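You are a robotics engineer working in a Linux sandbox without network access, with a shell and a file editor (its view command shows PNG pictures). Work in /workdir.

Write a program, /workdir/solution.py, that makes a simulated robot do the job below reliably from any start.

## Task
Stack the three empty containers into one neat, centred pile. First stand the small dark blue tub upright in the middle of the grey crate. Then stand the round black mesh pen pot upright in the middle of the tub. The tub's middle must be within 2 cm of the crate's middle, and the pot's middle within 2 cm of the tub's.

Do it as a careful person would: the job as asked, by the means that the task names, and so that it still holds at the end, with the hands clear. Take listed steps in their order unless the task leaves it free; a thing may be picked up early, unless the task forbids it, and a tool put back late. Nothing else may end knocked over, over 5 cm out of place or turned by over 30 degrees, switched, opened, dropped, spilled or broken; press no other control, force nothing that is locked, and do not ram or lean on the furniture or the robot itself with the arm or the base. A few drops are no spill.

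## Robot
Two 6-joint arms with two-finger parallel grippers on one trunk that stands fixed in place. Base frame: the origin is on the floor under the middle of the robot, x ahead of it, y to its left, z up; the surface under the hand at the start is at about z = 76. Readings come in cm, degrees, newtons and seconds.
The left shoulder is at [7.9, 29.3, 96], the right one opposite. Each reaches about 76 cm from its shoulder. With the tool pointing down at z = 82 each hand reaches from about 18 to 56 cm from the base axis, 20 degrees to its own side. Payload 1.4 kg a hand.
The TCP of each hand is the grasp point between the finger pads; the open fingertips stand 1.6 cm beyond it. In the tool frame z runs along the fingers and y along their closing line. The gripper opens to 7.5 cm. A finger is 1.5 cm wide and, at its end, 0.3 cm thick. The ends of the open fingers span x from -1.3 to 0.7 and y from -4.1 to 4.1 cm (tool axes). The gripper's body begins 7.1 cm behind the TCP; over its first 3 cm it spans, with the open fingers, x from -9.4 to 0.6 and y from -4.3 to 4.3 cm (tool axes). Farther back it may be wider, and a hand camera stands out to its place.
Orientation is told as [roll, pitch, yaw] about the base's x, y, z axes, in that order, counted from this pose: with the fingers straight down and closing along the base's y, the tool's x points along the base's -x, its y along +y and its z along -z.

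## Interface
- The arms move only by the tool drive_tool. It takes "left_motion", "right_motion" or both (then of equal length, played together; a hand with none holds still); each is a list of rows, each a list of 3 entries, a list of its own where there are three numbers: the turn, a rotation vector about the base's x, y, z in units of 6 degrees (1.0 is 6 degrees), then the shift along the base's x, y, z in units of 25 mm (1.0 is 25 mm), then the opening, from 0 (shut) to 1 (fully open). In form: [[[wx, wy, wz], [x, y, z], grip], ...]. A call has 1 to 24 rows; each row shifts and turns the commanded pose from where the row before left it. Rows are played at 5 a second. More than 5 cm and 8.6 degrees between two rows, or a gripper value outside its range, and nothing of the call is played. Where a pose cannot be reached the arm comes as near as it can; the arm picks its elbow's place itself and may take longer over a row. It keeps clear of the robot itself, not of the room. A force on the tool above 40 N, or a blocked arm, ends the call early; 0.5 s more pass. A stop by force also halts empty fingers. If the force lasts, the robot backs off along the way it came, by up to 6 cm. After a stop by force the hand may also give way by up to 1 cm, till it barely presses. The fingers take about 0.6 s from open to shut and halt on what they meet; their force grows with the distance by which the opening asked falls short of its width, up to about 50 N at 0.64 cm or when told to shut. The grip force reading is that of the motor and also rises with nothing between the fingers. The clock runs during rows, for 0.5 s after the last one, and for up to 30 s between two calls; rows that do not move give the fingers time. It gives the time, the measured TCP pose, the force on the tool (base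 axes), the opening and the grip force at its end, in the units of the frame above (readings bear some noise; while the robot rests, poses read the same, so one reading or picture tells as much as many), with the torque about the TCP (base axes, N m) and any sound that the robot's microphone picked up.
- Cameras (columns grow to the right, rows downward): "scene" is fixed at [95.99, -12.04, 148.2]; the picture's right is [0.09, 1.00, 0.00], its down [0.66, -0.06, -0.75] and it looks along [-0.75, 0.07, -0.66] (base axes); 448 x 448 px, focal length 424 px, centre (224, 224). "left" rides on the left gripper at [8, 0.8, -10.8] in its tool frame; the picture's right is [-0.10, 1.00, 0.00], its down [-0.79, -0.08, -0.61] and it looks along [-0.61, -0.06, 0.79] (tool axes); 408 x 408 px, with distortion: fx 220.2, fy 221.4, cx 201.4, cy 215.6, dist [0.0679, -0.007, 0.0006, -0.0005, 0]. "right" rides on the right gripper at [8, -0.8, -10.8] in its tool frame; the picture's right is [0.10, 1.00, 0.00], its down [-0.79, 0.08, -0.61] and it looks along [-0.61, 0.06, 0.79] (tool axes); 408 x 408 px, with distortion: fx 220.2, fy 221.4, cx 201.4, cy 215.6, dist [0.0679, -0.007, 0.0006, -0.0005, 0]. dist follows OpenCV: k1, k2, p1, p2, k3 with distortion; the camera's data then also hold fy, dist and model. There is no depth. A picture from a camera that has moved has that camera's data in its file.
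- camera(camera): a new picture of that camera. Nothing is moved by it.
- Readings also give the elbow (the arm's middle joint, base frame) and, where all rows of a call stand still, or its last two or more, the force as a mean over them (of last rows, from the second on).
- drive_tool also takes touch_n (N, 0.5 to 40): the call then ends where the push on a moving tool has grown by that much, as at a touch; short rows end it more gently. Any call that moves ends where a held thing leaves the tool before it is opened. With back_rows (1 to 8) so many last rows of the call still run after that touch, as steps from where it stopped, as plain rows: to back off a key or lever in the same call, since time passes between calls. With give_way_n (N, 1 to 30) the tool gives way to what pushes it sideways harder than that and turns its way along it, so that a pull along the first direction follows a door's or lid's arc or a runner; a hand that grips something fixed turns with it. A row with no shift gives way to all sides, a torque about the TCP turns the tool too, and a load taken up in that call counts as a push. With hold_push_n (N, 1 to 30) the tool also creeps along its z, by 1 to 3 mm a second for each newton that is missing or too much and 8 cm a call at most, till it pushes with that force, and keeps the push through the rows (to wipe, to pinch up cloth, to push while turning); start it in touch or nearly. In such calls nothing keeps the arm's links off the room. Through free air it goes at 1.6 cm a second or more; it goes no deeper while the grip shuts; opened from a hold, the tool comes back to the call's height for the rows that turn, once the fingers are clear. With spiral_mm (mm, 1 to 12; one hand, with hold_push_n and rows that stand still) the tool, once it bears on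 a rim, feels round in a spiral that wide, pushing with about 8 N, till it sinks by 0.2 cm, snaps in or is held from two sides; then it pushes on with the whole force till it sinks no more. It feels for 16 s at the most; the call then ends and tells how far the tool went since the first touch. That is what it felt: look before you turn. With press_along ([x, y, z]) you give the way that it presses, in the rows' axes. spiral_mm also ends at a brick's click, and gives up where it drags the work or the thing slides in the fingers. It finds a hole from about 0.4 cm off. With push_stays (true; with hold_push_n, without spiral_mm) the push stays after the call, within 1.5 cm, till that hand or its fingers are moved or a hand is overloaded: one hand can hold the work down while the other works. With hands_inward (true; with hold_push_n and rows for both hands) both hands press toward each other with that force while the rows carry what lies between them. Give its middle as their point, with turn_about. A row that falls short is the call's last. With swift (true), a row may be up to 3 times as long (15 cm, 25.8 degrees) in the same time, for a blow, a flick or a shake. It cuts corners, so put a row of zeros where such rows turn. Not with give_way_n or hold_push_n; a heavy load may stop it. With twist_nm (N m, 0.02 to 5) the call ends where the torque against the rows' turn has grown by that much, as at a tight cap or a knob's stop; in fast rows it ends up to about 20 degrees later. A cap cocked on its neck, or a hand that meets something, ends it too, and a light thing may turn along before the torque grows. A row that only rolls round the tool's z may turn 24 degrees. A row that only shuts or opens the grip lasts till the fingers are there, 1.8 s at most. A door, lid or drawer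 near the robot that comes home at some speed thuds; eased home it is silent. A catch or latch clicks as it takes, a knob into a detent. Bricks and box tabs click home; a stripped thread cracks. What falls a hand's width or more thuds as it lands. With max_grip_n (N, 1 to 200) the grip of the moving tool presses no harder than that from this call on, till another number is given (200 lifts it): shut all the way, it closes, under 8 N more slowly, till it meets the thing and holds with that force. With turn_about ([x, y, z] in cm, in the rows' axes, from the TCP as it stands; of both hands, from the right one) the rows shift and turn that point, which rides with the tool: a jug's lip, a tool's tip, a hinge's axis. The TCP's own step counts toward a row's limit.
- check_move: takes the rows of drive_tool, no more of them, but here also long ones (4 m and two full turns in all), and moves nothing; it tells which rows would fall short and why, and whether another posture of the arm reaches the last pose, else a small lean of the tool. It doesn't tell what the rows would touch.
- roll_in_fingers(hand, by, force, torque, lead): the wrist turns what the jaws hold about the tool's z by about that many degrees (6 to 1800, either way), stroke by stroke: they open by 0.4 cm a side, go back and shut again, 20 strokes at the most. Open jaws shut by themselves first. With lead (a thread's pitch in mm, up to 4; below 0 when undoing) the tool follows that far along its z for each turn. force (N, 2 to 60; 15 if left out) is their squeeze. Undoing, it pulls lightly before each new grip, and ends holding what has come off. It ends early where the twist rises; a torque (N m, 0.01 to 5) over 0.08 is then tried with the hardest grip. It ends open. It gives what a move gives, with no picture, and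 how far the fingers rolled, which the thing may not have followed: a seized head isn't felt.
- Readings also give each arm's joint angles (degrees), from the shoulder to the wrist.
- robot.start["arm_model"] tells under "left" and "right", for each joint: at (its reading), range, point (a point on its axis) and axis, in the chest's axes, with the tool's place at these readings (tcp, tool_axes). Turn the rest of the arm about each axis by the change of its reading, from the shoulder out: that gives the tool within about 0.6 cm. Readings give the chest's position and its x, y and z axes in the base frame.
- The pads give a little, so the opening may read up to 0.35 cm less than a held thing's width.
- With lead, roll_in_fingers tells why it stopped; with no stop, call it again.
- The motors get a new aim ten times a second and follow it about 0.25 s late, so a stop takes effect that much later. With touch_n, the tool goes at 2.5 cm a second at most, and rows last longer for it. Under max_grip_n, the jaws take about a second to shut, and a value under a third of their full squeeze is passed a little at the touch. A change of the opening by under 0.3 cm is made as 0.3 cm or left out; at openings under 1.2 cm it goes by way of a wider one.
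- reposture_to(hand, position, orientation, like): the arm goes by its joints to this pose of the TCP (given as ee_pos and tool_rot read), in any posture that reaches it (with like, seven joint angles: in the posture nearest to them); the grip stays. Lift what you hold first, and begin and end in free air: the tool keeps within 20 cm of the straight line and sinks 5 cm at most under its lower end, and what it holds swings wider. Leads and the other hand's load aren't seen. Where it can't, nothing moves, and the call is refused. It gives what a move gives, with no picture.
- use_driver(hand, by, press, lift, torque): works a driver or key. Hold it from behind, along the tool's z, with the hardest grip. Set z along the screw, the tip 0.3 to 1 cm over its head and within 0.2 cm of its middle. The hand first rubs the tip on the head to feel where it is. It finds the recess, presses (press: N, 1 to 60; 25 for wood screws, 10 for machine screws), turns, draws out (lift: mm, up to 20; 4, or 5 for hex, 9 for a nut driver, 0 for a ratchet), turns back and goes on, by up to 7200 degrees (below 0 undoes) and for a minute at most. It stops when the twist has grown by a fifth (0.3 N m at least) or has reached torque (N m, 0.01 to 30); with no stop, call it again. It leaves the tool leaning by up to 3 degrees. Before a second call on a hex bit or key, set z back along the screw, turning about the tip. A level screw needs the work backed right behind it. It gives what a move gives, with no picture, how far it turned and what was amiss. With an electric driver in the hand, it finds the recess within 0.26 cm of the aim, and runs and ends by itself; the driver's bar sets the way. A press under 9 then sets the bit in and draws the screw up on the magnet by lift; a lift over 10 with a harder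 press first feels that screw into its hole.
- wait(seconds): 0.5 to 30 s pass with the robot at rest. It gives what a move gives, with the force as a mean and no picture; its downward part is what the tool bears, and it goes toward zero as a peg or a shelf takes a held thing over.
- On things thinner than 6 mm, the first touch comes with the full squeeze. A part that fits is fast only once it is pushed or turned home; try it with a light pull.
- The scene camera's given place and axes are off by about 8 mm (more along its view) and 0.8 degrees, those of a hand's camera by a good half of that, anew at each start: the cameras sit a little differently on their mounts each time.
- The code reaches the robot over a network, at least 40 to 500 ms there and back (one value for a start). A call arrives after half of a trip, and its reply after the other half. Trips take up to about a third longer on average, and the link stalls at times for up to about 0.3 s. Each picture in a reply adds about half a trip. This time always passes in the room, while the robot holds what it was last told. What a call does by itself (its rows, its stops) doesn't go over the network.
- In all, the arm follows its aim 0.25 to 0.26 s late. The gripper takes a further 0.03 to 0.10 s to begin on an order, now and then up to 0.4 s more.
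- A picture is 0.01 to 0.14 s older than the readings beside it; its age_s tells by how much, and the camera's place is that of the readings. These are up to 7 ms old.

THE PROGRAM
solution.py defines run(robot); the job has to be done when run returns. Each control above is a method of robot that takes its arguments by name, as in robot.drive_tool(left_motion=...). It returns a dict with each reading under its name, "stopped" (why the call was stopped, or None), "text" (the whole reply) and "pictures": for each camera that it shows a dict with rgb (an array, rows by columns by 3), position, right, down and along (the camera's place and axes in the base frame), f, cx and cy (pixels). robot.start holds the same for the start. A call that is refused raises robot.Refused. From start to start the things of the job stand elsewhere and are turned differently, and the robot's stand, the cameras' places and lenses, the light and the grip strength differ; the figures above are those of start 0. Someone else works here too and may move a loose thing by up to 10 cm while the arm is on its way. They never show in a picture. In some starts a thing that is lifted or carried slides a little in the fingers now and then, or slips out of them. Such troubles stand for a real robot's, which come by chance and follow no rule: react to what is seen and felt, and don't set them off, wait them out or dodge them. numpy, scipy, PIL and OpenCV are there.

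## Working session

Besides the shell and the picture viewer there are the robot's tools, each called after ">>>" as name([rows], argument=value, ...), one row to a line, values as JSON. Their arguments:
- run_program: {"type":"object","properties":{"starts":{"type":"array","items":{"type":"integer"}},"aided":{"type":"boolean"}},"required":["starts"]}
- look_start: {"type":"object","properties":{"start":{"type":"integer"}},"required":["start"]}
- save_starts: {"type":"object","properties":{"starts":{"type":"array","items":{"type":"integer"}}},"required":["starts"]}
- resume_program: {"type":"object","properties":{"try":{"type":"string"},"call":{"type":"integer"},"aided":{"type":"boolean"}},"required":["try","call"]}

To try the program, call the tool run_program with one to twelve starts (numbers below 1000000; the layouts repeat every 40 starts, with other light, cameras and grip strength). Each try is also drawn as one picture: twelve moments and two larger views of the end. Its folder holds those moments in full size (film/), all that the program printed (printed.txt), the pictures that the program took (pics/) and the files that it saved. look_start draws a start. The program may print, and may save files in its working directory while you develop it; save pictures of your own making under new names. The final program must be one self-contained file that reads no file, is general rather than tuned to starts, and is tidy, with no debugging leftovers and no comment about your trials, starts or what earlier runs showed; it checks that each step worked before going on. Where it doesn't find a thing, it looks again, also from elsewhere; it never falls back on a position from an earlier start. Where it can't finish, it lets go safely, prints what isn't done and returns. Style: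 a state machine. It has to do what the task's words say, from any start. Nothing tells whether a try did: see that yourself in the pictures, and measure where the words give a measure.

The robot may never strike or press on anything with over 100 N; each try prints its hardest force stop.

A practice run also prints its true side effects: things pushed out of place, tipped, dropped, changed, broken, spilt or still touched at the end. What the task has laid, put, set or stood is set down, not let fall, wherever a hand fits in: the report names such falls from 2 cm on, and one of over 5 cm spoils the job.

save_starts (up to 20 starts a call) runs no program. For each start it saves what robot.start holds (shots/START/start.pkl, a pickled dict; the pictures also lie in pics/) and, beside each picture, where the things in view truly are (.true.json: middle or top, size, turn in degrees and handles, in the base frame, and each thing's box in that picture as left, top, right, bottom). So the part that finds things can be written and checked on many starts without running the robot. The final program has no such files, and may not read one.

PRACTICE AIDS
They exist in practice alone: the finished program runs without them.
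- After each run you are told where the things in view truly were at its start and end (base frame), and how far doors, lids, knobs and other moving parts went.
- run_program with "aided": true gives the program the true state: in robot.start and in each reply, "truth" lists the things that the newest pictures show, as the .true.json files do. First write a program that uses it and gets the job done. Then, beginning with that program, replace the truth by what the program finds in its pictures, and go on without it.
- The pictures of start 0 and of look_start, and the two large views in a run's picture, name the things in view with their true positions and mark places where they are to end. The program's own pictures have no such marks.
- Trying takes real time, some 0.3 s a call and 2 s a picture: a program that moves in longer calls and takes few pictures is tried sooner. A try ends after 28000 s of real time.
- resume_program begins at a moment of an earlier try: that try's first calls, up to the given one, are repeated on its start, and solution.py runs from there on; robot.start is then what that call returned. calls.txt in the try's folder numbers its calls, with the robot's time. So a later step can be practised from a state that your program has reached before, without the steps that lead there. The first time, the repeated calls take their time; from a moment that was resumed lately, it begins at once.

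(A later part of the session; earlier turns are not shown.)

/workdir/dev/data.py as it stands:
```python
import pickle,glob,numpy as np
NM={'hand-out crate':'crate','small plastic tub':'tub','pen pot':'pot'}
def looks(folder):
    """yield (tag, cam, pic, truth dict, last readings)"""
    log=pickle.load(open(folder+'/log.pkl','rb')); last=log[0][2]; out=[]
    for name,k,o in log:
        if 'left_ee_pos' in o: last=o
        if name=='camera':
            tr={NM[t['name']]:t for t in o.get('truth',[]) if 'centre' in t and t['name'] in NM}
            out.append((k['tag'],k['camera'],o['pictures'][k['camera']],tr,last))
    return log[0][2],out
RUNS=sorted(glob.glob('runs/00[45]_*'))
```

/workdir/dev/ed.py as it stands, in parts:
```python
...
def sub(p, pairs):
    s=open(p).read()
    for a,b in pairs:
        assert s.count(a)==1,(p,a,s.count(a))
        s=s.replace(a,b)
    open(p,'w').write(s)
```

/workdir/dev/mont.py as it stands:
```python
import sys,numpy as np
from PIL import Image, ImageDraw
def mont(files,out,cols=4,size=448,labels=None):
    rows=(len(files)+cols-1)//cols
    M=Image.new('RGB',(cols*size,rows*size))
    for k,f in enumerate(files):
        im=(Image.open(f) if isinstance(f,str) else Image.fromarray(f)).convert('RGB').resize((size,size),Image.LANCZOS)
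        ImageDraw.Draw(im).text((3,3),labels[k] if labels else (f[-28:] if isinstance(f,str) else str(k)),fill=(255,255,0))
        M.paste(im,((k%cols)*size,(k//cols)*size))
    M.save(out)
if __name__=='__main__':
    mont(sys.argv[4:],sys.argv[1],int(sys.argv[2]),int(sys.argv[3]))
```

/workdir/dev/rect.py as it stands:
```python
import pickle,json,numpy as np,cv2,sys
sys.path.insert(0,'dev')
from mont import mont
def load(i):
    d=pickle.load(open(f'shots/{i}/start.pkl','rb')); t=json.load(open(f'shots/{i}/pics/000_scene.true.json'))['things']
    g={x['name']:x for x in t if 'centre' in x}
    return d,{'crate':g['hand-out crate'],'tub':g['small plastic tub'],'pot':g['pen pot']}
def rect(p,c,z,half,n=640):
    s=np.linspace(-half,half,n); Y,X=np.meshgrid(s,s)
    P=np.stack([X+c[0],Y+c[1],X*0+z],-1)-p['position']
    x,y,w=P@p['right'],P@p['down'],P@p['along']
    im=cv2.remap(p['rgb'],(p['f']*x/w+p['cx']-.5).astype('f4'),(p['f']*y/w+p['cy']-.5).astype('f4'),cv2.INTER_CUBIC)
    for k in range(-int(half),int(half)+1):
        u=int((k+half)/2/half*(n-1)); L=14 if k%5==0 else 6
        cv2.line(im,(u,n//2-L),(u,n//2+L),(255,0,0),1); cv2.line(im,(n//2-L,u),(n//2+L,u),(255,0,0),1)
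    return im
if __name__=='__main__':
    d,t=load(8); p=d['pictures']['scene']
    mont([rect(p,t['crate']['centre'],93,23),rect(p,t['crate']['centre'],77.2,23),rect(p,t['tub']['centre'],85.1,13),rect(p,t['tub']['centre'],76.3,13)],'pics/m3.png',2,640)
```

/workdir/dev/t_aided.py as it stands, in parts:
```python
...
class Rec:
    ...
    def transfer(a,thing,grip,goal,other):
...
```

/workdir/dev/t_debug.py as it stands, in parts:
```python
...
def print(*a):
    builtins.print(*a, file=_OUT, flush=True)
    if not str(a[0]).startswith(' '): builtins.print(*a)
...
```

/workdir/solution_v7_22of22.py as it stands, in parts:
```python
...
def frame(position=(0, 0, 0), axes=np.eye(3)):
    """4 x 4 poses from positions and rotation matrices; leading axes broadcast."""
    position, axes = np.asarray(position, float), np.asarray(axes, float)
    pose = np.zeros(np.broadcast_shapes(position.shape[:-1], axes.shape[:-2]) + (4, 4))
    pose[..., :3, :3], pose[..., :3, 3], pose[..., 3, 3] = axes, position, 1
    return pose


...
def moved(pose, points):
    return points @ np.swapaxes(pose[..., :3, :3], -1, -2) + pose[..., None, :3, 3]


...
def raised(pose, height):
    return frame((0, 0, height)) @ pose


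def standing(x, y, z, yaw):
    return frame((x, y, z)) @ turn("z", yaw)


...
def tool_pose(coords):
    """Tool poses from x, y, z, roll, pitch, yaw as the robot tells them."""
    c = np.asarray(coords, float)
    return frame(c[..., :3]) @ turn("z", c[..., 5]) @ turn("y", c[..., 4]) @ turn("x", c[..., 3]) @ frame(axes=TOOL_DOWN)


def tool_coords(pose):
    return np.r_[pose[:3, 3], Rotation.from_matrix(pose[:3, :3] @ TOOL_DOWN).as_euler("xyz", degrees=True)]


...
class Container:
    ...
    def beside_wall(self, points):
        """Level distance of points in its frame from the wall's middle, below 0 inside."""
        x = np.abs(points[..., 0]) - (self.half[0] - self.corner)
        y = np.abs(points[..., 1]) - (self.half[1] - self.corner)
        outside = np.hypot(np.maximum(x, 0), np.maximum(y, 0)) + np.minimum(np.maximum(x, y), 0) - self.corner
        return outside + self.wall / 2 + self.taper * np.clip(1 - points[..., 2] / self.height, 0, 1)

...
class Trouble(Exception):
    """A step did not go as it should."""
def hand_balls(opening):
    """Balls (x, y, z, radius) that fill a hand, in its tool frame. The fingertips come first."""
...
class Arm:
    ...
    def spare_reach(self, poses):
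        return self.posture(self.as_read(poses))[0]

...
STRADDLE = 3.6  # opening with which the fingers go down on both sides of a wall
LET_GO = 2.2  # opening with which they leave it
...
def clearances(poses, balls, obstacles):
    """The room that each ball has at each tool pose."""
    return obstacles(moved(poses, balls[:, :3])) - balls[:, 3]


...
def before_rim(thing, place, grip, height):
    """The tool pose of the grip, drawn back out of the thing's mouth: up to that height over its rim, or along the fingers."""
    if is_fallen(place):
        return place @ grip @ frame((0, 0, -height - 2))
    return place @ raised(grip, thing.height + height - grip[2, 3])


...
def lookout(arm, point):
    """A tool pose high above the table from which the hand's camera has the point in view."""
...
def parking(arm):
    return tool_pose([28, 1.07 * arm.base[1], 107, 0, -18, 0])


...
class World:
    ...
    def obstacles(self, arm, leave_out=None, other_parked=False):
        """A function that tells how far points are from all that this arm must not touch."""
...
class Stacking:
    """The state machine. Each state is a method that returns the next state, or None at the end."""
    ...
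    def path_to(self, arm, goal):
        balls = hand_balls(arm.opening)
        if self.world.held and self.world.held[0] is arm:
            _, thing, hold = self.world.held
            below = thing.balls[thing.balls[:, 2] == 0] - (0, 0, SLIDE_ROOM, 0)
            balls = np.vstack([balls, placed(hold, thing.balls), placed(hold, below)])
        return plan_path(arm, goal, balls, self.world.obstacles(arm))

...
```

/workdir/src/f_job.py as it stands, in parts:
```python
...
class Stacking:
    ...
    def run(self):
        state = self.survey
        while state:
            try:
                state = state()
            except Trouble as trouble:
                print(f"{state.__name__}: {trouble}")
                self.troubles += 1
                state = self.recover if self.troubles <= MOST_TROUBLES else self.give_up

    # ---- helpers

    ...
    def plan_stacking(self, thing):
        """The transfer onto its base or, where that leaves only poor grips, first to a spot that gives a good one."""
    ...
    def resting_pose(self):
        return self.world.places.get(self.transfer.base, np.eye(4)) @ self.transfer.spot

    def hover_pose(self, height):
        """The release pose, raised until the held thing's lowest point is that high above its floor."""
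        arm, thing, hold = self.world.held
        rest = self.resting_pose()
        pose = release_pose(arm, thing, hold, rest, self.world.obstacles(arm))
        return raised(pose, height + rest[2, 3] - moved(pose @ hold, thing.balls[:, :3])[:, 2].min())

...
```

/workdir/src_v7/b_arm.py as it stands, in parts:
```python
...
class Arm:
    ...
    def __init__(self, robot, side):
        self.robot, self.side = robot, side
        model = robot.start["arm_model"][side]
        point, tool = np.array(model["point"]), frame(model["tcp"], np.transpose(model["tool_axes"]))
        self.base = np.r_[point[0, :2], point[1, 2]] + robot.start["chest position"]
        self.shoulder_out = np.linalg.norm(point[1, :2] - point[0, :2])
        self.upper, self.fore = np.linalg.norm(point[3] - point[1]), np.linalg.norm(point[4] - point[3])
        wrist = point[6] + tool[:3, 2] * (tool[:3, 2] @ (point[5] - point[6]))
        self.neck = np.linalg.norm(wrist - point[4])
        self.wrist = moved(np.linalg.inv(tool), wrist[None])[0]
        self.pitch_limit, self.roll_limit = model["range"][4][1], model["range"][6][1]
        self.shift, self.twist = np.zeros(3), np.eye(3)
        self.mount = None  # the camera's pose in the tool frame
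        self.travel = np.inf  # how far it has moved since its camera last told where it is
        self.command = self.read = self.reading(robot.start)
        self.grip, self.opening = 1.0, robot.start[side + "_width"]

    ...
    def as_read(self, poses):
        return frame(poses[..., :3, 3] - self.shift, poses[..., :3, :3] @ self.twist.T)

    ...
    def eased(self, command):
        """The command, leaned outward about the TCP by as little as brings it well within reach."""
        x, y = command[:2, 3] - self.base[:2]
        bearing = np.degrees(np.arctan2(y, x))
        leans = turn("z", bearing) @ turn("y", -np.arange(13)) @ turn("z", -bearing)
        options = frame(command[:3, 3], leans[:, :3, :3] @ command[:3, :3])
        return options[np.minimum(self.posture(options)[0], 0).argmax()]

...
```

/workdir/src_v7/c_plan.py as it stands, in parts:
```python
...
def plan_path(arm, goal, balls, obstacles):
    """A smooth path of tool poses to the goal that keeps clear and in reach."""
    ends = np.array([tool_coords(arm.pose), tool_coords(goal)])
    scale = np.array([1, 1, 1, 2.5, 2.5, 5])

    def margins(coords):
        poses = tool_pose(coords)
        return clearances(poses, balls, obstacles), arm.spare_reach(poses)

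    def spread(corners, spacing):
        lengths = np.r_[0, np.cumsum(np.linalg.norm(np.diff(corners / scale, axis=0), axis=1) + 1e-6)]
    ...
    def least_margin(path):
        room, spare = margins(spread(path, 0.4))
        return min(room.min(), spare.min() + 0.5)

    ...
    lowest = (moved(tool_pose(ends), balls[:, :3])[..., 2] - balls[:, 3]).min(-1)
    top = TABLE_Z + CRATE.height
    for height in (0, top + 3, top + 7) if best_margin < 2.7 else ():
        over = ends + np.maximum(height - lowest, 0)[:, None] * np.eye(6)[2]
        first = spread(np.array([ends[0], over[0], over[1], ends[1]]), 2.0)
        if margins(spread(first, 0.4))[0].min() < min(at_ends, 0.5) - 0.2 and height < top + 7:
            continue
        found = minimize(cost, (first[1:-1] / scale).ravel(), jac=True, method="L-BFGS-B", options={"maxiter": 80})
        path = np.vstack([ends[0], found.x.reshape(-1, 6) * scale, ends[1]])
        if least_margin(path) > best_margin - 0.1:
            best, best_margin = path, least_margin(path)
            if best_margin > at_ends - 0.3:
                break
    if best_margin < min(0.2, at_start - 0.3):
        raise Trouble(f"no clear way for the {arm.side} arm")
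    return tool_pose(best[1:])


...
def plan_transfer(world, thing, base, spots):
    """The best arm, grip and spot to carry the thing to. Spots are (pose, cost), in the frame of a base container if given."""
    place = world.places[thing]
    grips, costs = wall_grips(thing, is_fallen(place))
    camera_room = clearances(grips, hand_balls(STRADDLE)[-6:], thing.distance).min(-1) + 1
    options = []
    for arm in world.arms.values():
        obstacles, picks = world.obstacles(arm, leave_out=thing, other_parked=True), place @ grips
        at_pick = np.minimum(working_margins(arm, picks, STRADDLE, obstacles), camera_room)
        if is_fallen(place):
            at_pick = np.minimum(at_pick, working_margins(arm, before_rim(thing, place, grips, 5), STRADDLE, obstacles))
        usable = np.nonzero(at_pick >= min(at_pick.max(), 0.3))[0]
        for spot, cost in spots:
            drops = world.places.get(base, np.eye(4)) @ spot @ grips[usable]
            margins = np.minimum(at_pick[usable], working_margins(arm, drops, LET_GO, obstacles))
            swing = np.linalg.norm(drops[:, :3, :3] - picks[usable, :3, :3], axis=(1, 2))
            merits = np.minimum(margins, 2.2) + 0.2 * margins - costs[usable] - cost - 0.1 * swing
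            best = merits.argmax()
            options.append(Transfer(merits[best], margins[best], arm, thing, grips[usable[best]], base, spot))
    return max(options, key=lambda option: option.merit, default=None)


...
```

>>> run_program(starts=[260,261,262,263,264,265], aided=true)

```text
start 260: the program ran to its end; ended at 440 s after 174 calls; force stops 0; side effects: pens was dropped, not set down; pen pot was let fall 7 cm into its place; picture: runs/037_start260/film.png
truly, at the start (base frame, cm): small plastic tub middle [49.0, 24.0, 80.5], turned 0.0 degrees; crate top [52.0, -7.0, 77.2], turned -90.0 degrees; pen pot middle [43.0, -37.0, 80.9], turned -90.0 degrees; small plastic tub top [49.0, 24.0, 76.3], turned 0.0 degrees; hand-out crate middle [52.0, -7.0, 84.5], turned -90.0 degrees; wet wipe pack middle [38.4, 73.8, 78.5], turned -40.0 degrees; travel wipe sachet middle [40.3, 78.8, 81.5], turned -78.0 degrees; wet wipe pack middle [55.2, 75.9, 83.6], turned -7.0 degrees; wet wipe pack middle [46.4, 80.9, 78.5], turned -37.0 degrees
truly, at the end (base frame, cm): small plastic tub middle [52.1, -7.1, 81.7], turned -91.0 degrees; pen pot middle [52.8, -6.5, 82.4], turned -66.0 degrees; hand-out crate middle [52.0, -7.0, 84.5], turned -90.0 degrees; packing card middle [55.0, -46.0, 76.0], turned -86.0 degrees
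truly, parts that move: kitchen scale tare button slides from 0 (shut) to 2 (open) mm: -0 at the start, -0 to -0 on the way, -0 at the end
DROP tub [45.7, -6.8, 88.6]
carry: the held thing left the tool (harness)
DROP pot [53.5, -9.5, 89.6]
carry: the held thing left the tool (harness)
Done: the tub is 0.1 cm off the crate's middle, the pot 0.5 cm off the tub's.

start 261: the program ran to its end; ended at 320 s after 137 calls; force stops 0; side effects: tub was dropped, not set down; pens was dropped, not set down; small plastic tub was let fall 8 cm into its place; pen pot was let fall 8 cm into its place; picture: runs/037_start261/film.png
truly, at the start (base frame, cm): small plastic tub middle [49.0, 29.0, 80.5], turned 0.0 degrees; crate top [52.0, -2.0, 77.2], turned -90.0 degrees; pen pot middle [43.0, -32.0, 80.9], turned -90.0 degrees; small plastic tub top [49.0, 29.0, 76.3], turned 0.0 degrees; hand-out crate middle [52.0, -2.0, 84.5], turned -90.0 degrees; wet wipe pack middle [38.4, 78.8, 78.5], turned -40.0 degrees; travel wipe sachet middle [40.3, 83.8, 81.5], turned -78.0 degrees
truly, at the end (base frame, cm): small plastic tub middle [52.4, -2.0, 81.7], turned -91.0 degrees; pen pot middle [52.4, -2.0, 82.4], turned -98.0 degrees; packing card middle [55.0, -41.0, 76.0], turned -86.0 degrees
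truly, parts that move: kitchen scale tare button slides from 0 (shut) to 2 (open) mm: -0 at the start, -0 to -0 on the way, -0 at the end
DROP tub [46.1, -1.6, 89.1]
carry: the held thing left the tool (harness)
DROP pot [54.1, -5.0, 90.5]
carry: the held thing left the tool (harness)
Done: the tub is 0.4 cm off the crate's middle, the pot 0.2 cm off the tub's.

start 262: the program ran to its end; ended at 466 s after 190 calls; force stops 0; side effects: tub was dropped, not set down; pens was dropped, not set down; small plastic tub was let fall 7 cm into its place; pen pot was let fall 7 cm into its place; picture: runs/037_start262/film.png
truly, at the start (base frame, cm): small plastic tub middle [54.0, 29.0, 80.5], turned 0.0 degrees; pen pot middle [48.0, -32.0, 80.9], turned -90.0 degrees; wet wipe pack middle [43.4, 78.8, 78.5], turned -40.0 degrees; travel wipe sachet middle [45.3, 83.8, 81.5], turned -78.0 degrees; hand-out crate middle [57.0, -2.0, 84.5], turned -90.0 degrees; wet wipe pack middle [51.4, 85.9, 78.5], turned -37.0 degrees; wet wipe pack middle [60.2, 80.9, 83.6], turned -7.0 degrees
truly, at the end (base frame, cm): small plastic tub middle [56.8, -1.9, 81.7], turned -90.0 degrees; crate top [57.0, -2.0, 77.2], turned -90.0 degrees; pen pot middle [57.7, -1.6, 82.4], turned -64.0 degrees; small plastic tub top [56.8, -1.9, 77.5], turned -90.0 degrees; packing card middle [60.0, -41.0, 76.0], turned -86.0 degrees
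truly, parts that move: kitchen scale tare button slides from 0 (shut) to 2 (open) mm: -0 at the start, -0 to -0 on the way, -0 at the end
DROP tub [50.9, -2.4, 89.3]
carry: the held thing left the tool (harness)
DROP pot [59.3, -4.1, 91.5]
carry: the held thing left the tool (harness)
approach: no clear way for the right arm
approach: no clear way for the right arm
approach: no clear way for the right arm
approach: no clear way for the right arm
approach: no clear way for the right arm
approach: no clear way for the right arm
approach: no clear way for the right arm
approach: no clear way for the right arm
approach: no clear way for the right arm
approach: no clear way for the right arm
approach: no clear way for the right arm
approach: no clear way for the right arm
approach: no clear way for the right arm
approach: no clear way for the right arm

start 263: the program ran to its end; ended at 312 s after 128 calls; force stops 0; side effects: pens was dropped, not set down; pen pot was let fall 7 cm into its place; picture: runs/037_start263/film.png
truly, at the start (base frame, cm): small plastic tub middle [39.0, 34.0, 80.5], turned 0.0 degrees; crate top [42.0, 3.0, 77.2], turned -90.0 degrees; pen pot middle [33.0, -27.0, 80.9], turned -90.0 degrees; small plastic tub top [39.0, 34.0, 76.3], turned 0.0 degrees; hand-out crate middle [42.0, 3.0, 84.5], turned -90.0 degrees; packing card middle [45.0, -36.0, 76.0], turned -86.0 degrees
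truly, at the end (base frame, cm): small plastic tub middle [41.9, 3.0, 81.7], turned -90.0 degrees; crate top [42.0, 3.0, 77.2], turned -90.0 degrees; pen pot middle [42.3, 2.9, 82.4], turned -96.0 degrees; small plastic tub top [41.9, 3.0, 77.5], turned -90.0 degrees; packing card middle [45.0, -36.0, 76.0], turned -86.0 degrees; rubber stamp middle [39.0, -55.0, 79.9], turned -80.0 degrees; hand-out crate middle [42.0, 3.0, 84.5], turned -90.0 degrees
truly, parts that move: kitchen scale tare button slides from 0 (shut) to 2 (open) mm: -0 at the start, -0 to -0 on the way, -0 at the end
DROP tub [48.3, 2.5, 88.0]
carry: the held thing left the tool (harness)
DROP pot [43.4, -0.6, 90.3]
carry: the held thing left the tool (harness)
Done: the tub is 0.2 cm off the crate's middle, the pot 0.1 cm off the tub's.

start 264: the program ran to its end; ended at 355 s after 162 calls; force stops 0; side effects: tub was dropped, not set down; pens was dropped, not set down; small plastic tub was let fall 7 cm into its place; pen pot was let fall 7 cm into its place; picture: runs/037_start264/film.png
truly, at the start (base frame, cm): small plastic tub middle [54.0, 24.0, 80.5], turned 0.0 degrees; crate top [57.0, -7.0, 77.2], turned -90.0 degrees; pen pot middle [48.0, -37.0, 80.9], turned -90.0 degrees; small plastic tub top [54.0, 24.0, 76.3], turned 0.0 degrees; hand-out crate middle [57.0, -7.0, 84.5], turned -90.0 degrees; wet wipe pack middle [43.4, 73.8, 78.5], turned -40.0 degrees; travel wipe sachet middle [45.3, 78.8, 81.5], turned -78.0 degrees; packing card middle [60.0, -46.0, 76.0], turned -86.0 degrees
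truly, at the end (base frame, cm): small plastic tub middle [57.2, -7.1, 81.7], turned -89.0 degrees; pen pot middle [57.0, -7.2, 82.4], turned -86.0 degrees
truly, parts that move: kitchen scale tare button slides from 0 (shut) to 2 (open) mm: -0 at the start, -0 to -0 on the way, -0 at the end
DROP tub [51.2, -7.7, 89.1]
carry: the held thing left the tool (harness)
DROP pot [59.6, -9.8, 88.1]
carry: the held thing left the tool (harness)
Done: the tub is 0.4 cm off the crate's middle, the pot 1.0 cm off the tub's.

start 265: the program ran to its end; ended at 383 s after 160 calls; force stops 0; side effects: tub was dropped, not set down; pens was dropped, not set down; small plastic tub was let fall 9 cm into its place; pen pot was let fall 7 cm into its place; picture: runs/037_start265/film.png
truly, at the start (base frame, cm): small plastic tub middle [44.0, 24.0, 80.5], turned 0.0 degrees; crate top [47.1, -6.9, 77.2], turned -90.0 degrees; pen pot middle [38.0, -37.0, 80.9], turned -90.0 degrees; small plastic tub top [44.0, 24.0, 76.3], turned 0.0 degrees; hand-out crate middle [47.1, -6.9, 84.5], turned -90.0 degrees; wet wipe pack middle [33.4, 73.8, 78.5], turned -40.0 degrees; travel wipe sachet middle [35.3, 78.8, 81.5], turned -78.0 degrees; wet wipe pack middle [50.2, 75.9, 83.6], turned -7.0 degrees; wet wipe pack middle [41.4, 80.9, 78.5], turned -37.0 degrees; wet wipe pack middle [60.8, 71.2, 78.5], turned -4.0 degrees; wet wipe pack middle [59.2, 81.5, 87.6], turned -88.0 degrees; packing card middle [50.0, -46.0, 76.0], turned -86.0 degrees
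truly, at the end (base frame, cm): small plastic tub middle [47.2, -7.0, 81.7], turned -91.0 degrees; pen pot middle [47.2, -7.5, 82.4], turned -107.0 degrees; packing card middle [50.0, -46.0, 76.0], turned -86.0 degrees; hand-out crate middle [47.1, -6.9, 84.5], turned -90.0 degrees
truly, parts that move: kitchen scale tare button slides from 0 (shut) to 2 (open) mm: -0 at the start, -0 to -0 on the way, -0 at the end
DROP tub [40.9, -5.4, 89.7]
carry: the held thing left the tool (harness)
DROP pot [48.4, -10.9, 88.0]
carry: the held thing left the tool (harness)
Done: the tub is 0.1 cm off the crate's middle, the pot 0.5 cm off the tub's.
```

```bash
cd /workdir && cp solution_v7_22of22.py solution.py && for s in 260 261 263; do echo "=== $s"; grep -E "^ ==|DROP|plan |look" runs/037_start$s/dbg.txt | sed -n '/DROP tub/,$p' | grep -E "DROP|plan |== (recover|grasp|set_down|finish)|look.*\['c'" | cut -c1-170; done
```

```text
=== 260
DROP tub [45.7, -6.8, 88.6]
 == recover t161.5 cpu84
  look15 ['c', 't'] miss[] c[52.7, -7.1, 84.5]e[0.7, -0.1, 0.0] t[52.4, -5.0, 81.8]e[0.8, -0.1, 0.0] p[44.0, -37.1, 80.9]e[1.0, -0.1, 0.0] h[0.6, -0.1, -0.4][-0.4, 1.4, 2
   plan right tub->crate merit 2.64 margin 2.40 grip[0.2, -6.0, 6.5] [46.4, -5.6, 83.7, -5.7, -24.9, 96.2] [46.7, -7.3, 83.7, -5.7, -24.9, 92.6]
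 == grasp t206.6 cpu107
 == set_down t234.3 cpu120
  look22 ['c', 't'] miss[] c[52.7, -6.9, 84.5]e[0.7, 0.1, 0.0] t[52.9, -6.9, 81.8]e[0.9, 0.2, 0.0] p[44.1, -36.8, 80.9]e[1.1, 0.2, 0.0] h[0.6, -0.6, -0.6][-0.1, 3.6, -2.1
   plan right pot->tub merit 2.72 margin 2.79 grip[0.9, -3.5, 7.2] [45.0, -40.3, 83.2, 0.0, -20.0, 20.0] [54.6, -10.1, 84.7, 0.0, -20.0, 34.7]
 == grasp t276.0 cpu136
DROP pot [53.5, -9.5, 89.6]
 == recover t317.7 cpu152
  look28 ['c', 't', 'p'] miss[] c[52.6, -6.7, 84.5]e[0.6, 0.3, 0.0] t[52.8, -6.8, 81.8]e[0.8, 0.3, 0.0] p[53.7, -4.6, 82.4]e[0.9, 0.3, 0.0] h[0.6, -0.5, -0.7][-0.2, 3.6, 
   plan right pot->tub merit 2.64 margin 2.40 grip[0.2, -3.6, 7.2] [54.8, -8.1, 84.7, 0.0, -20.0, 24.5] [54.8, -9.8, 84.7, -0.0, -20.0, 39.8]
 == grasp t367.7 cpu187
 == set_down t404.6 cpu203
  look36 ['c', 't', 'p'] miss[] c[52.5, -6.6, 84.5]e[0.5, 0.4, 0.0] t[52.7, -6.6, 81.8]e[0.6, 0.5, 0.0] p[53.5, -6.0, 82.4]e[0.7, 0.5, 0.0] h[0.5, -0.3, -0.7][-0.2, 3.6, 
 == finish t423.6 cpu212
  look37 ['c', 't', 'p'] miss[] c[52.6, -6.8, 84.5]e[0.6, 0.2, 0.0] t[52.6, -6.7, 81.8]e[0.5, 0.4, 0.0] p[52.8, -6.3, 82.4]e[0.0, 0.2, 0.0] h[0.3, 0.2, -0.0][-1.2, 3.7, -
=== 261
DROP tub [46.1, -1.6, 89.1]
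 == recover t100.4 cpu63
  look9 ['c', 't'] miss[] c[52.6, -2.1, 84.5]e[0.6, -0.1, 0.0] t[51.8, 0.7, 81.8]e[0.7, -0.1, 0.0] p[43.8, -32.1, 80.9]e[0.8, -0.1, 0.0] h[0.4, 0.2, -0.3][0.1, 2.1, 1.3] 
   plan right tub->crate merit 2.50 margin 2.38 grip[-0.7, -6.0, 6.5] [45.8, 0.4, 83.7, -7.3, -44.8, 104.9] [46.7, -1.4, 83.7, -7.3, -44.8, 95.0]
 == grasp t134.9 cpu80
 == set_down t155.8 cpu91
  look16 ['c', 't'] miss[] c[52.7, -2.1, 84.5]e[0.7, -0.1, 0.0] t[53.4, -2.0, 81.8]e[0.9, -0.0, 0.0] p[44.0, -32.1, 80.9]e[1.0, -0.1, 0.0] h[0.5, -0.1, -0.1][-0.2, 1.6, -
   plan right pot->tub merit 2.69 margin 2.77 grip[1.0, -3.5, 7.2] [45.1, -35.5, 83.2, -0.0, -25.0, 20.0] [55.2, -5.2, 84.7, -0.0, -25.0, 34.1]
 == grasp t187.5 cpu104
DROP pot [54.1, -5.0, 90.5]
 == recover t222.8 cpu118
  look22 ['c', 't', 'p'] miss[] c[52.6, -2.0, 84.5]e[0.6, -0.0, 0.0] t[53.2, -2.0, 81.8]e[0.7, -0.0, 0.0] p[51.9, -2.3, 82.4]e[0.7, 0.0, 0.0] h[0.5, -0.1, -0.0][0.2, 1.9,
   plan right pot->tub merit 2.68 margin 2.76 grip[2.6, -2.5, 7.2] [54.6, -4.8, 84.7, 0.0, -25.0, 50.0] [55.1, -5.1, 84.7, -0.0, -25.0, 34.2]
 == grasp t266.8 cpu150
 == set_down t292.2 cpu163
  look29 ['c', 't', 'p'] miss[] c[52.6, -2.0, 84.5]e[0.6, 0.0, 0.0] t[53.2, -2.0, 81.8]e[0.8, 0.0, 0.0] p[53.2, -1.9, 82.4]e[0.8, 0.1, 0.0] h[0.5, -0.3, -0.2][-0.1, 1.7, 
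 == finish t306.4 cpu172
  look30 ['c', 't', 'p'] miss[] c[52.7, -2.0, 84.5] t[53.1, -2.0, 81.8]e[0.7, 0.0, 0.0] p[52.9, -2.1, 82.4]e[0.5, -0.1, 0.0] h[-0.1, 0.0, 0.6][-0.8, 1.7, -2.4] sc0.73/346
=== 263
DROP tub [48.3, 2.5, 88.0]
 == recover t84.6 cpu57
  look7 ['c', 't'] miss[] c[42.3, 3.2, 84.5]e[0.3, 0.2, 0.0] t[42.4, 4.4, 81.8]e[0.4, 0.2, 0.0] p[33.9, -26.9, 80.9]e[0.9, 0.1, 0.0] h[0.5, 1.8, -1.3][-1.4, 6.1, -0.6] sc
   plan left tub->crate merit 2.69 margin 2.56 grip[-0.4, -6.0, 6.5] [36.4, 3.7, 83.7, 5.5, -19.9, -81.9] [36.3, 3.5, 83.7, 5.5, -19.9, -91.3]
 == grasp t113.8 cpu76
 == set_down t138.1 cpu88
  look14 ['c', 't'] miss[] c[42.3, 3.1, 84.5]e[0.3, 0.1, 0.0] t[42.3, 3.1, 81.8]e[0.4, 0.1, 0.0] p[33.9, -27.0, 80.9]e[0.9, -0.0, 0.0] h[0.6, 1.6, -1.2][-1.8, 6.1, 0.1] s
   plan right pot->tub merit 2.77 margin 3.00 grip[1.3, -3.4, 7.2] [35.2, -30.5, 83.2, 0.0, -15.0, 30.0] [43.6, -0.4, 84.7, -0.0, -15.0, 30.3]
 == grasp t171.3 cpu102
DROP pot [43.4, -0.6, 90.3]
 == recover t208.5 cpu117
  look20 ['c', 't', 'p'] miss[] c[42.3, 3.1, 84.5]e[0.3, 0.1, 0.0] t[42.3, 3.1, 81.8]e[0.4, 0.1, 0.0] p[42.3, 5.9, 82.4]e[0.0, 0.1, 0.0] h[-0.1, 0.0, -0.3][0.3, 0.1, 3.0]
   plan left pot->tub merit 2.70 margin 2.67 grip[1.3, -3.4, 7.2] [43.6, 2.4, 84.7, 0.0, -15.0, 30.0] [43.6, -0.3, 84.7, 0.0, -15.0, 30.2]
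 == grasp t258.1 cpu150
 == set_down t282.2 cpu163
  look27 ['c', 't', 'p'] miss[] c[42.1, 3.0, 84.5]e[0.1, -0.0, 0.0] t[42.1, 3.0, 81.8]e[0.2, -0.0, 0.0] p[42.9, 2.9, 82.4]e[0.6, -0.0, 0.0] h[2.0, 1.5, -0.8][-4.1, 2.8, 1
 == finish t297.7 cpu173
  look28 ['c', 't', 'p'] miss[] c[42.2, 3.1, 84.5]e[0.2, 0.1, 0.0] t[42.0, 3.0, 81.8]e[0.1, 0.0, 0.0] p[42.0, 3.0, 82.4]e[-0.3, 0.1, 0.0] h[0.1, -0.3, 0.6][-0.7, -0.4, 2.
```

```bash
cd /workdir && sed -n '/DROP pot/,$p' runs/037_start262/dbg.txt | cut -c1-230 | head -48; echo ...; tail -8 runs/037_start262/dbg.txt | cut -c1-230
```

```text
DROP pot [59.3, -4.1, 91.5]
    #96 r n2 [59.3, -4.1, 91.5] [-3.4, -40.8, 36.6] F[0.6, 0.0, 1.7] w1.51 t220.9 
carry: the held thing left the tool (harness)
 == recover t220.9 cpu118
    #97 r n3 [59.2, -4.1, 91.2] [-3.5, -40.3, 36.6] F[-6.2, -3.0, -0.8] w2.2 t222.2 
    #98 r n3 [59.2, -4.2, 92.9] [-3.5, -40.3, 36.6] F[-6.3, -3.0, -1.6] w2.2 t223.4 
   path n14 margin 2.52 start -2.8 mid 4.0 spare 2.4 2.3 top 106 to [41.4, -10.8, 106.0, 0.0, -18.0, 28.5] 0.2s
    #99 r n15 [41.2, -10.0, 105.5] [-1.0, -21.0, 30.3] F[3.2, 0.3, -0.7] w2.2 t227.2 
    #100 r n3 [41.0, -10.0, 105.9] [-1.1, -21.2, 30.1] F[0.7, -0.2, 0.7] w7.48 t228.7 
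  look22 ['c', 't', 'p'] miss[] c[57.0, -2.2, 84.5]e[-0.0, -0.2, 0.0] t[56.8, -2.1, 81.8]e[-0.0, -0.2, 0.0] p[58.0, -1.5, 82.4]e[0.4, -0.2, 0.0] h[-0.4, -0.8, -0.5][0.4, 4.1, 0.4] sc0.72/314 st0.70/87 sp0.75/128 rc0.65/280 rt0.61/
 == decide t228.7 cpu147
   plan right pot->tub merit 1.60 margin 1.44 grip[0.8, -3.5, 7.2] [59.7, -4.7, 84.7, -0.0, -35.0, 24.2] [59.3, -4.7, 84.7, 0.0, -35.0, 39.5]
 == approach t228.7 cpu147
    #103 r n3 [41.0, -10.0, 105.9] [-1.1, -21.4, 30.2] F[1.6, 0.7, 0.7] w3.57 t258.9 
   path n14 margin 3.60 start 10.9 mid 7.1 spare 3.0 1.0 top 105 to [59.7, -4.7, 92.6, -0.0, -35.0, 24.2] 0.1s
    #104 r n14 [59.8, -3.6, 92.5] [-0.3, -39.0, 25.4] F[-12.5, -5.9, -3.6] w3.57 t262.4 
  look23 ['p'] miss[] c[56.8, -2.2, 84.5]e[-0.2, -0.2, 0.0] t[57.1, -2.1, 81.8]e[0.3, -0.2, 0.0] p[57.9, -1.6, 82.4]e[0.3, -0.3, 0.0] h[0.2, -0.9, -1.2][0.1, 4.9, 0.5] sc0.70/284 st0.84/69 sp0.64/94 rc0.47/40 rt0.77/72 rp0.58/178 
    #107 r n1 [59.2, -4.0, 90.4] [-0.3, -37.6, 24.9] F[8.0, 4.5, -0.1] w3.57 t265.5 
    #108 r n2 [59.4, -3.9, 92.3] [-0.2, -40.6, 24.9] F[12.3, 6.1, 1.3] w3.57 t266.5 
    #109 r n1 [59.4, -4.1, 92.4] [-0.4, -40.4, 24.8] F[0.2, 0.1, -1.2] w3.57 t267.3 
  look24 ['p'] miss[] c[56.8, -2.2, 84.5]e[-0.2, -0.2, 0.0] t[57.2, -2.1, 81.8]e[0.4, -0.2, 0.0] p[58.0, -1.6, 82.4]e[0.4, -0.3, 0.0] h[0.2, -0.8, -1.3][-0.1, 5.2, 0.4] sc0.70/284 st0.84/67 sp0.66/89 rc0.43/43 rt0.79/79 rp0.57/179
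 == grasp t267.3 cpu152
    #112 r n7 [59.6, -3.9, 87.4] [-0.2, -41.6, 24.7] F[-0.9, -0.3, 1.7] w3.57 t273.2 
  look25 ['p'] miss[] c[56.9, -2.2, 84.5]e[-0.1, -0.2, 0.0] t[57.2, -2.1, 81.8]e[0.4, -0.2, 0.0] p[57.8, -1.5, 82.4]e[0.2, -0.2, 0.0] h[0.1, -0.8, -1.2][0.3, 4.5, 0.0] sc0.70/284 st0.83/60 sp0.49/51 rc0.12/1 rt0.81/70 rp0.57/140 2
    #115 r n2 [59.3, -4.1, 85.4] [0.1, -39.0, 24.2] F[-5.7, -1.5, 0.0] w3.57 t276.8 
    #116 r n1 [59.4, -4.0, 85.9] [0.1, -39.3, 24.1] F[0.0, 0.3, 0.9] w3.57 t277.6 
    #117 r n3 [59.5, -4.0, 85.9] [0.1, -39.4, 24.0] F[-2.6, -1.1, 0.5] w0.7 t279.1 
 == lift t279.1 cpu154
    #118 r n4 [58.9, -4.3, 87.6] [0.0, -37.1, 24.1] F[-1.4, 0.1, -2.4] w0.7 t280.5 
  look26 [] miss[] c[56.9, -2.2, 84.5]e[-0.1, -0.2, 0.0] t[57.1, -2.0, 81.8]e[0.3, -0.1, 0.0] p[57.2, -2.0, 84.2]e[0.2, -0.1, 0.1]tilt1/3 h[-0.0, -0.8, -1.3][-0.0, 4.3, -0.1] sc0.71/290 st0.81/63 sp0.51/69 rc0.55/15 rt0.78/93 rp0.
 == carry t280.5 cpu157
   path n3 margin 1.44 start 1.2 mid 1.7 spare 3.0 2.2 top 92 to [59.5, -4.6, 87.6, -0.7, -34.0, 39.7] 0.1s
    #121 r n6 [58.7, -4.2, 87.6] [-1.2, -36.3, 39.5] F[-10.9, -5.3, -3.1] w0.7 t285.6 
  look27 [] miss[] c[56.9, -2.1, 84.5]e[-0.1, -0.1, 0.0] t[57.0, -2.1, 81.8]e[0.2, -0.2, 0.0] p[56.2, -2.5, 84.3]e[0.2, -0.1, 0.0]tilt2/3 h[-0.1, -0.9, -1.1][-0.6, 4.0, 0.7] sc0.70/288 st0.77/62 sp0.55/63 rc0.79/32 rt0.60/137 rp0.
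 == align t285.6 cpu160
    #124 r n2 [59.5, -3.8, 87.3] [-2.2, -38.1, 40.8] F[-13.9, -6.9, -2.8] w0.7 t289.3 
  look28 [] miss[] c[56.9, -2.1, 84.5]e[-0.1, -0.1, 0.0] t[57.0, -2.1, 81.8]e[0.2, -0.2, 0.0] p[57.2, -2.1, 83.8]e[0.2, -0.1, 0.0]tilt0/1 h[0.0, -0.9, -1.2][-0.6, 3.9, 0.6] sc0.70/285 st0.79/61 sp0.52/57 rc0.73/25 rt0.69/83 rp0.56
 == set_down t289.3 cpu163
    #127 r n4 [59.9, -3.5, 86.3] [-2.5, -38.6, 41.2] F[0.0, -0.4, 0.4] w0.67 t294.1 
    #128 r n2 [60.1, -3.4, 85.9] [-2.8, -39.3, 41.4] F[3.2, 1.5, 2.1] w0.67 t295.1 
    #129 r n1 [60.2, -3.4, 85.9] [-2.8, -39.4, 41.4] F[-1.4, -1.4, 2.4] w0.67 t295.9 
    #130 r n3 [60.2, -3.4, 85.7] [-2.7, -39.4, 41.4] F[2.2, 1.7, 2.2] w2.17 t297.2 
    #131 r n8 [60.2, -3.4, 93.2] [-2.9, -39.8, 41.5] F[-14.0, -6.8, -3.9] w2.17 t299.4 
 == inspect t299.4 cpu163
   path n14 margin 4.10 start 3.4 mid 5.5 spare 0.8 2.3 top 106 to [41.1, -10.8, 106.0, 0.0, -18.0, 28.7] 0.1s
    #132 r n14 [41.2, -9.9, 105.5] [-0.7, -20.1, 29.7] F[1.3, -1.0, -3.8] w2.17 t302.8 
    #133 r n3 [41.2, -9.9, 105.6] [-0.6, -20.3, 29.8] F[3.1, 1.7, 0.2] w7.51 t304.4 
  look29 ['c', 't', 'p'] miss[] c[57.0, -2.2, 84.5]e[-0.0, -0.2, 0.0] t[56.8, -2.0, 81.8]e[0.0, -0.1, 0.0] p[58.1, -1.7, 82.4]e[0.4, -0.1, 0.0] h[-0.4, -0.8, -0.5][0.6, 4.1, 0.6] sc0.72/314 st0.71/87 sp0.76/128 rc0.65/287 rt0.60/1
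...
   plan right pot->tub merit 1.56 margin 1.35 grip[-1.8, 3.1, 7.2] [54.8, 0.0, 84.7, 0.0, -30.0, 59.7] [53.6, -0.2, 84.7, -0.0, -30.0, 59.5]
 == approach t452.0 cpu281
    #188 r n3 [41.0, -9.9, 106.2] [-1.0, -21.0, 29.7] F[-3.0, -0.9, -2.8] w3.6 t462.8 
approach: no clear way for the right arm
 == give_up t462.8 cpu282
   path n12 margin 11.29 start 11.1 mid 11.9 spare 2.7 3.4 top 107 to [28.0, -32.1, 107.0, 0.0, -18.0, 0.0] 0.0s
    #189 r n12 [28.7, -31.4, 106.8] [0.0, -21.6, 0.8] F[3.4, 0.9, 3.5] w3.6 t465.9 
  look43 ['c', 't', 'p'] miss[] c[56.9, -2.2, 84.5] t[57.2, -2.1, 81.8]e[0.4, -0.2, 0.0] p[58.1, -1.9, 82.4]e[0.4, -0.3, 0.0] h[-0.1, -0.3, 0.0][-1.0, -0.1, 4.2] sc0.72/314 st0.87/85 sp0.80/127 3.2s 
```

```bash
cd /workdir && export OMP_NUM_THREADS=1 OPENBLAS_NUM_THREADS=1 && cp src_v7/*.py src/ && cat src/*.py | cmp - solution_v7_22of22.py && cat > dev/e22.py <<'EOF'
from lib import *
class Fake:
    def __init__(s,st): s.start=st
st=pickle.load(open('runs/037_start262/log.pkl','rb'))[0][2]
J=Stacking(Fake(st)); w=J.world; w.missing=set()
for a in w.arms.values(): a.read=parking(a)
a=w.arms['right']; a.read=tool_pose([41.0,-9.9,106.2,-1,-21,29.7]); a.shift=np.array([-.4,-.8,-.5]); a.twist=Rotation.from_rotvec([.6,4.1,.6],degrees=True).as_matrix(); a.opening=3.6
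w.places={CRATE:standing(57,-2.2,76,90),TUB:standing(56.8,-2,77.2,90),POT:standing(58.1,-1.7,77.5,0)}
g=tool_pose([54.8,0,84.7,0,-30,59.7])
for h in (0,3,6,7.9):
    p=raised(g,h); print(h,'spare',a.spare_reach(p[None]),'room',clearances(p[None],hand_balls(3.6),w.obstacles(a)).min())
try: print(len(J.path_to(a,raised(g,7.9))))
except Trouble as t: print(t)
EOF
python3 dev/e22.py
```

```text
0 spare [1.90] room 0.8694851622986357
3 spare [1.09] room 0.8694851622986357
6 spare [0.11] room 2.1892492686783402
7.9 spare [-0.59] room 3.9279630949748947
no clear way for the right arm
```

```bash
cd /workdir && export OMP_NUM_THREADS=1 OPENBLAS_NUM_THREADS=1 && PYTHONPATH=dev python3 - <<'EOF'
from ed import sub
sub('src/c_plan.py',[
('''    """A smooth path of tool poses to the goal that keeps clear and in reach."""
''','''    """A smooth path of tool poses that keeps clear and in reach, to the goal or, just out of reach, to a slight lean of it."""
    goal = frame(goal[:3, 3], arm.eased(arm.as_read(goal))[:3, :3] @ arm.twist)
'''),
("""        usable = np.nonzero(at_pick >= min(at_pick.max(), 0.3))[0]
""","""        usable = np.nonzero(at_pick >= min(at_pick.max(), 0.3))[0]
        failures = sum(np.linalg.norm((picks[usable] - pick) * (5, 5, 5, 1), axis=(1, 2)) < 3 for pick in arm.failed_picks)
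"""),
("- costs[usable] - cost - 0.1 * swing","- costs[usable] - cost - 0.1 * swing - 0.3 * failures"),
])
sub('src/b_arm.py',[
("""        self.travel = np.inf  # how far it has moved since its camera last told where it is
""","""        self.travel = np.inf  # how far it has moved since its camera last told where it is
        self.failed_picks = []  # tool poses at which it set out to take something and did not get it
""")])
sub('src/f_job.py',[
("""                self.troubles += 1
""","""                self.troubles += 1
                if state in (self.approach, self.grasp):
                    self.transfer.arm.failed_picks.append(self.world.places[self.transfer.thing] @ self.transfer.grip)
""")])
EOF
python3 dev/e22.py
cat >> dev/e22.py <<'EOF'
for k in range(8):
    t=J.plan_stacking(POT); p=w.places[POT]@t.grip
    print(t.arm.side,f'{t.merit:.2f} {t.margin:.2f}',tool_coords(p)); t.arm.failed_picks.append(p)
EOF
python3 dev/e22.py | tail -8; awk 'length>130{print FILENAME": "FNR": "length}' src/*.py
```

```text
0 spare [1.90] room 0.8694851622986357
3 spare [1.09] room 0.8694851622986357
6 spare [0.11] room 2.1892492686783402
7.9 spare [-0.59] room 3.9279630949748947
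13
right 1.56 1.38 [ 59.34  -5.11  84.70  -0.00 -30.00  20.00]
right 1.52 1.31 [ 54.96   0.11  84.70   0.00 -30.00  60.00]
right 1.26 1.38 [ 59.34  -5.11  84.70  -0.00 -30.00  20.00]
left 1.23 1.13 [ 54.84  -3.34  84.70   0.00 -40.00 -70.00]
right 1.23 1.15 [ 54.48  -1.02  84.70   0.00 -45.00  90.00]
right 1.22 1.31 [ 54.96   0.11  84.70   0.00 -30.00  60.00]
left 1.06 1.01 [ 59.74   1.56  84.70  -0.00 -40.00 -20.00]
right 0.96 1.38 [ 59.34  -5.11  84.70  -0.00 -30.00  20.00]
```

```bash
cd /workdir && export OMP_NUM_THREADS=1 OPENBLAS_NUM_THREADS=1 && cat > dev/e23.py <<'EOF'
from lib import *
class Fake:
    def __init__(s,st): s.start=st
st=pickle.load(open('shots/0/start.pkl','rb')); rng=np.random.default_rng(int(sys.argv[1])); T=time.time()
from collections import Counter
res=Counter()
def disc(r): a=rng.uniform(0,2*np.pi); return r*np.sqrt(rng.random())*np.array([np.cos(a),np.sin(a)])
def clear(thing,p,other,q): return other.beside_wall(moved(np.linalg.inv(q),moved(p,thing.balls[:,:3])))
while time.time()-T<float(sys.argv[2]):
    x,y=rng.choice([42,47,52,57]),rng.choice([-7,-7,-2,3,8])
    kind=rng.choice(['tub table','pot table','tub crate','pot tub','pot crate'])
    J=Stacking(Fake(st)); w=J.world; w.missing=set(); w.bare_table=lambda *a:True
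    for a in w.arms.values(): a.read=parking(a); a.shift=rng.normal(size=3)*.6; a.twist=Rotation.from_rotvec(rng.normal(size=3)*2+(0,2,0),degrees=True).as_matrix()
    C=standing(x,y,76,90); P=standing(x-9,y-30,76,0); U=standing(x,y,77.2,90)
    while True:
        if kind=='tub table': U=standing(*((x-3,y+31)+disc(10)),76,rng.normal()*10); ok=clear(TUB,U,CRATE,C).min()>1
        if kind=='pot table': P=standing(*((x-9,y-30)+disc(10)),76,0); ok=clear(POT,P,CRATE,C).min()>1
        if kind=='tub crate': U=standing(*((x,y)+disc(10)),77.2,90+rng.normal()*20); ok=clear(TUB,U,CRATE,C).max()<-.6
        if kind=='pot tub': P=standing(*((x,y)+disc(7)),77.5,0); ok=clear(POT,P,TUB,U).max()<-.2
        if kind=='pot crate': P=standing(*((x,y)+disc(20)),77.2,0); ok=clear(POT,P,CRATE,C).max()<-.6 and clear(POT,P,TUB,U).min()>.2
        if ok: break
    w.places={CRATE:C,TUB:U,POT:P}; th=TUB if kind[:3]=='tub' else POT; out='ok'; p0=w.places[th][:2,3]-(x,y)
    try:
        for leg in range(3):
            t=J.transfer=J.plan_stacking(th); a=t.arm; stage='plan'
            if t.margin<.3: raise Trouble(f'no grip')
            for b in w.arms.values(): b.read=b.as_read(parking(b))
            a.opening=STRADDLE; stage='approach'; J.path_to(a,before_rim(th,w.places[th],t.grip,5.3))
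            a.read=a.as_read(raised(w.places.pop(th)@t.grip,3.5)); a.opening=.5; w.held=a,th,np.linalg.inv(t.grip)
            stage='carry'; J.path_to(a,J.hover_pose(3)); rest=J.resting_pose()
            a.read=a.as_read(before_rim(th,rest,t.grip,4.8)); w.held=None; w.places[th]=rest; a.opening=LET_GO
            stage='leave'; J.path_to(a,lookout(a,C[:3,3]))
            if t.base: break
        else: out='legs'
    except Trouble as e: out=f'{stage}: {e}'
    res[kind,out]+=1
    if out!='ok': print(x,y,kind,p0,out,f'{t.margin:.2f}',flush=True)
for k in sorted(res): print(*k,res[k])
EOF
(python3 dev/e23.py 1 420 > /tmp/e23a.txt 2>&1 & python3 dev/e23.py 2 420 > /tmp/e23b.txt 2>&1; wait); for f in /tmp/e23a.txt /tmp/e23b.txt; do grep -c '' $f; grep -E '^(pot|tub)' $f; done; cat /tmp/e23a.txt /tmp/e23b.txt | grep -vE '^(pot|tub)' | grep -v 'pot crate' | head -40
```

```text
68
pot crate carry: no clear way for the left arm 20
pot crate carry: no clear way for the right arm 31
pot crate ok 18
pot table ok 68
pot tub leave: no clear way for the right arm 1
pot tub ok 80
tub crate ok 60
tub crate plan: no grip 7
tub table ok 71
65
pot crate carry: no clear way for the left arm 19
pot crate carry: no clear way for the right arm 35
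pot crate leave: no clear way for the left arm 1
pot crate ok 11
pot table ok 66
pot tub ok 64
tub crate ok 63
tub crate plan: no grip 1
tub table ok 85
57 3 tub crate [-2.01 -3.59] plan: no grip 0.00
57 -7 tub crate [-3.81  3.24] plan: no grip 0.00
52 3 pot tub [-1.26  4.14] leave: no clear way for the right arm 1.62
57 8 tub crate [-4.31  3.52] plan: no grip -1.47
52 -7 tub crate [-4.63 -7.64] plan: no grip 0.00
57 -2 tub crate [-4.72  6.22] plan: no grip 0.00
57 -2 tub crate [-6.99 -5.07] plan: no grip -0.10
57 3 tub crate [-3.14 -1.21] plan: no grip 0.02
57 -7 tub crate [-3.66 -5.98] plan: no grip -0.80
```

```bash
cd /workdir && export OMP_NUM_THREADS=1 OPENBLAS_NUM_THREADS=1 && python3 - <<'EOF'
s=open('dev/e23.py').read()
s=s.replace("kind=rng.choice(['tub table','pot table','tub crate','pot tub','pot crate'])","kind='pot crate'")
s=s.replace("stage='carry'; J.path_to(a,J.hover_pose(3)); rest=J.resting_pose()","""stage='carry'; rest=J.resting_pose()
            for k in range(4):
                try: J.path_to(a,J.hover_pose(3)); out=f'ok after {k} more lifts'; break
                except Trouble:
                    if k==3: raise
                    a.read=raised(a.read,3.5)""")
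s=s.replace("if out!='ok':","if out[:2]!='ok':")
open('dev/e24.py','w').write(s)
EOF
timeout 500 python3 dev/e24.py 3 150
```

```text
pot crate ok after 0 more lifts 14
pot crate ok after 1 more lifts 12
pot crate ok after 2 more lifts 17
pot crate ok after 3 more lifts 20
```

```bash
cd /workdir && export OMP_NUM_THREADS=1 OPENBLAS_NUM_THREADS=1 && PYTHONPATH=dev python3 - <<'EOF'
from ed import sub
sub('src/c_plan.py',[
("""        path = np.vstack([ends[0], found.x.reshape(-1, 6) * scale, ends[1]])
""","""        path = np.vstack([ends[0], found.x.reshape(-1, 6) * scale, ends[1]])
        if least_margin(path) < min(least_margin(first), 0.2):
            path = first
""")])
EOF
timeout 500 python3 dev/e24.py 3 120
```

```text
pot crate ok after 0 more lifts 10
pot crate ok after 1 more lifts 7
pot crate ok after 2 more lifts 14
pot crate ok after 3 more lifts 12
```

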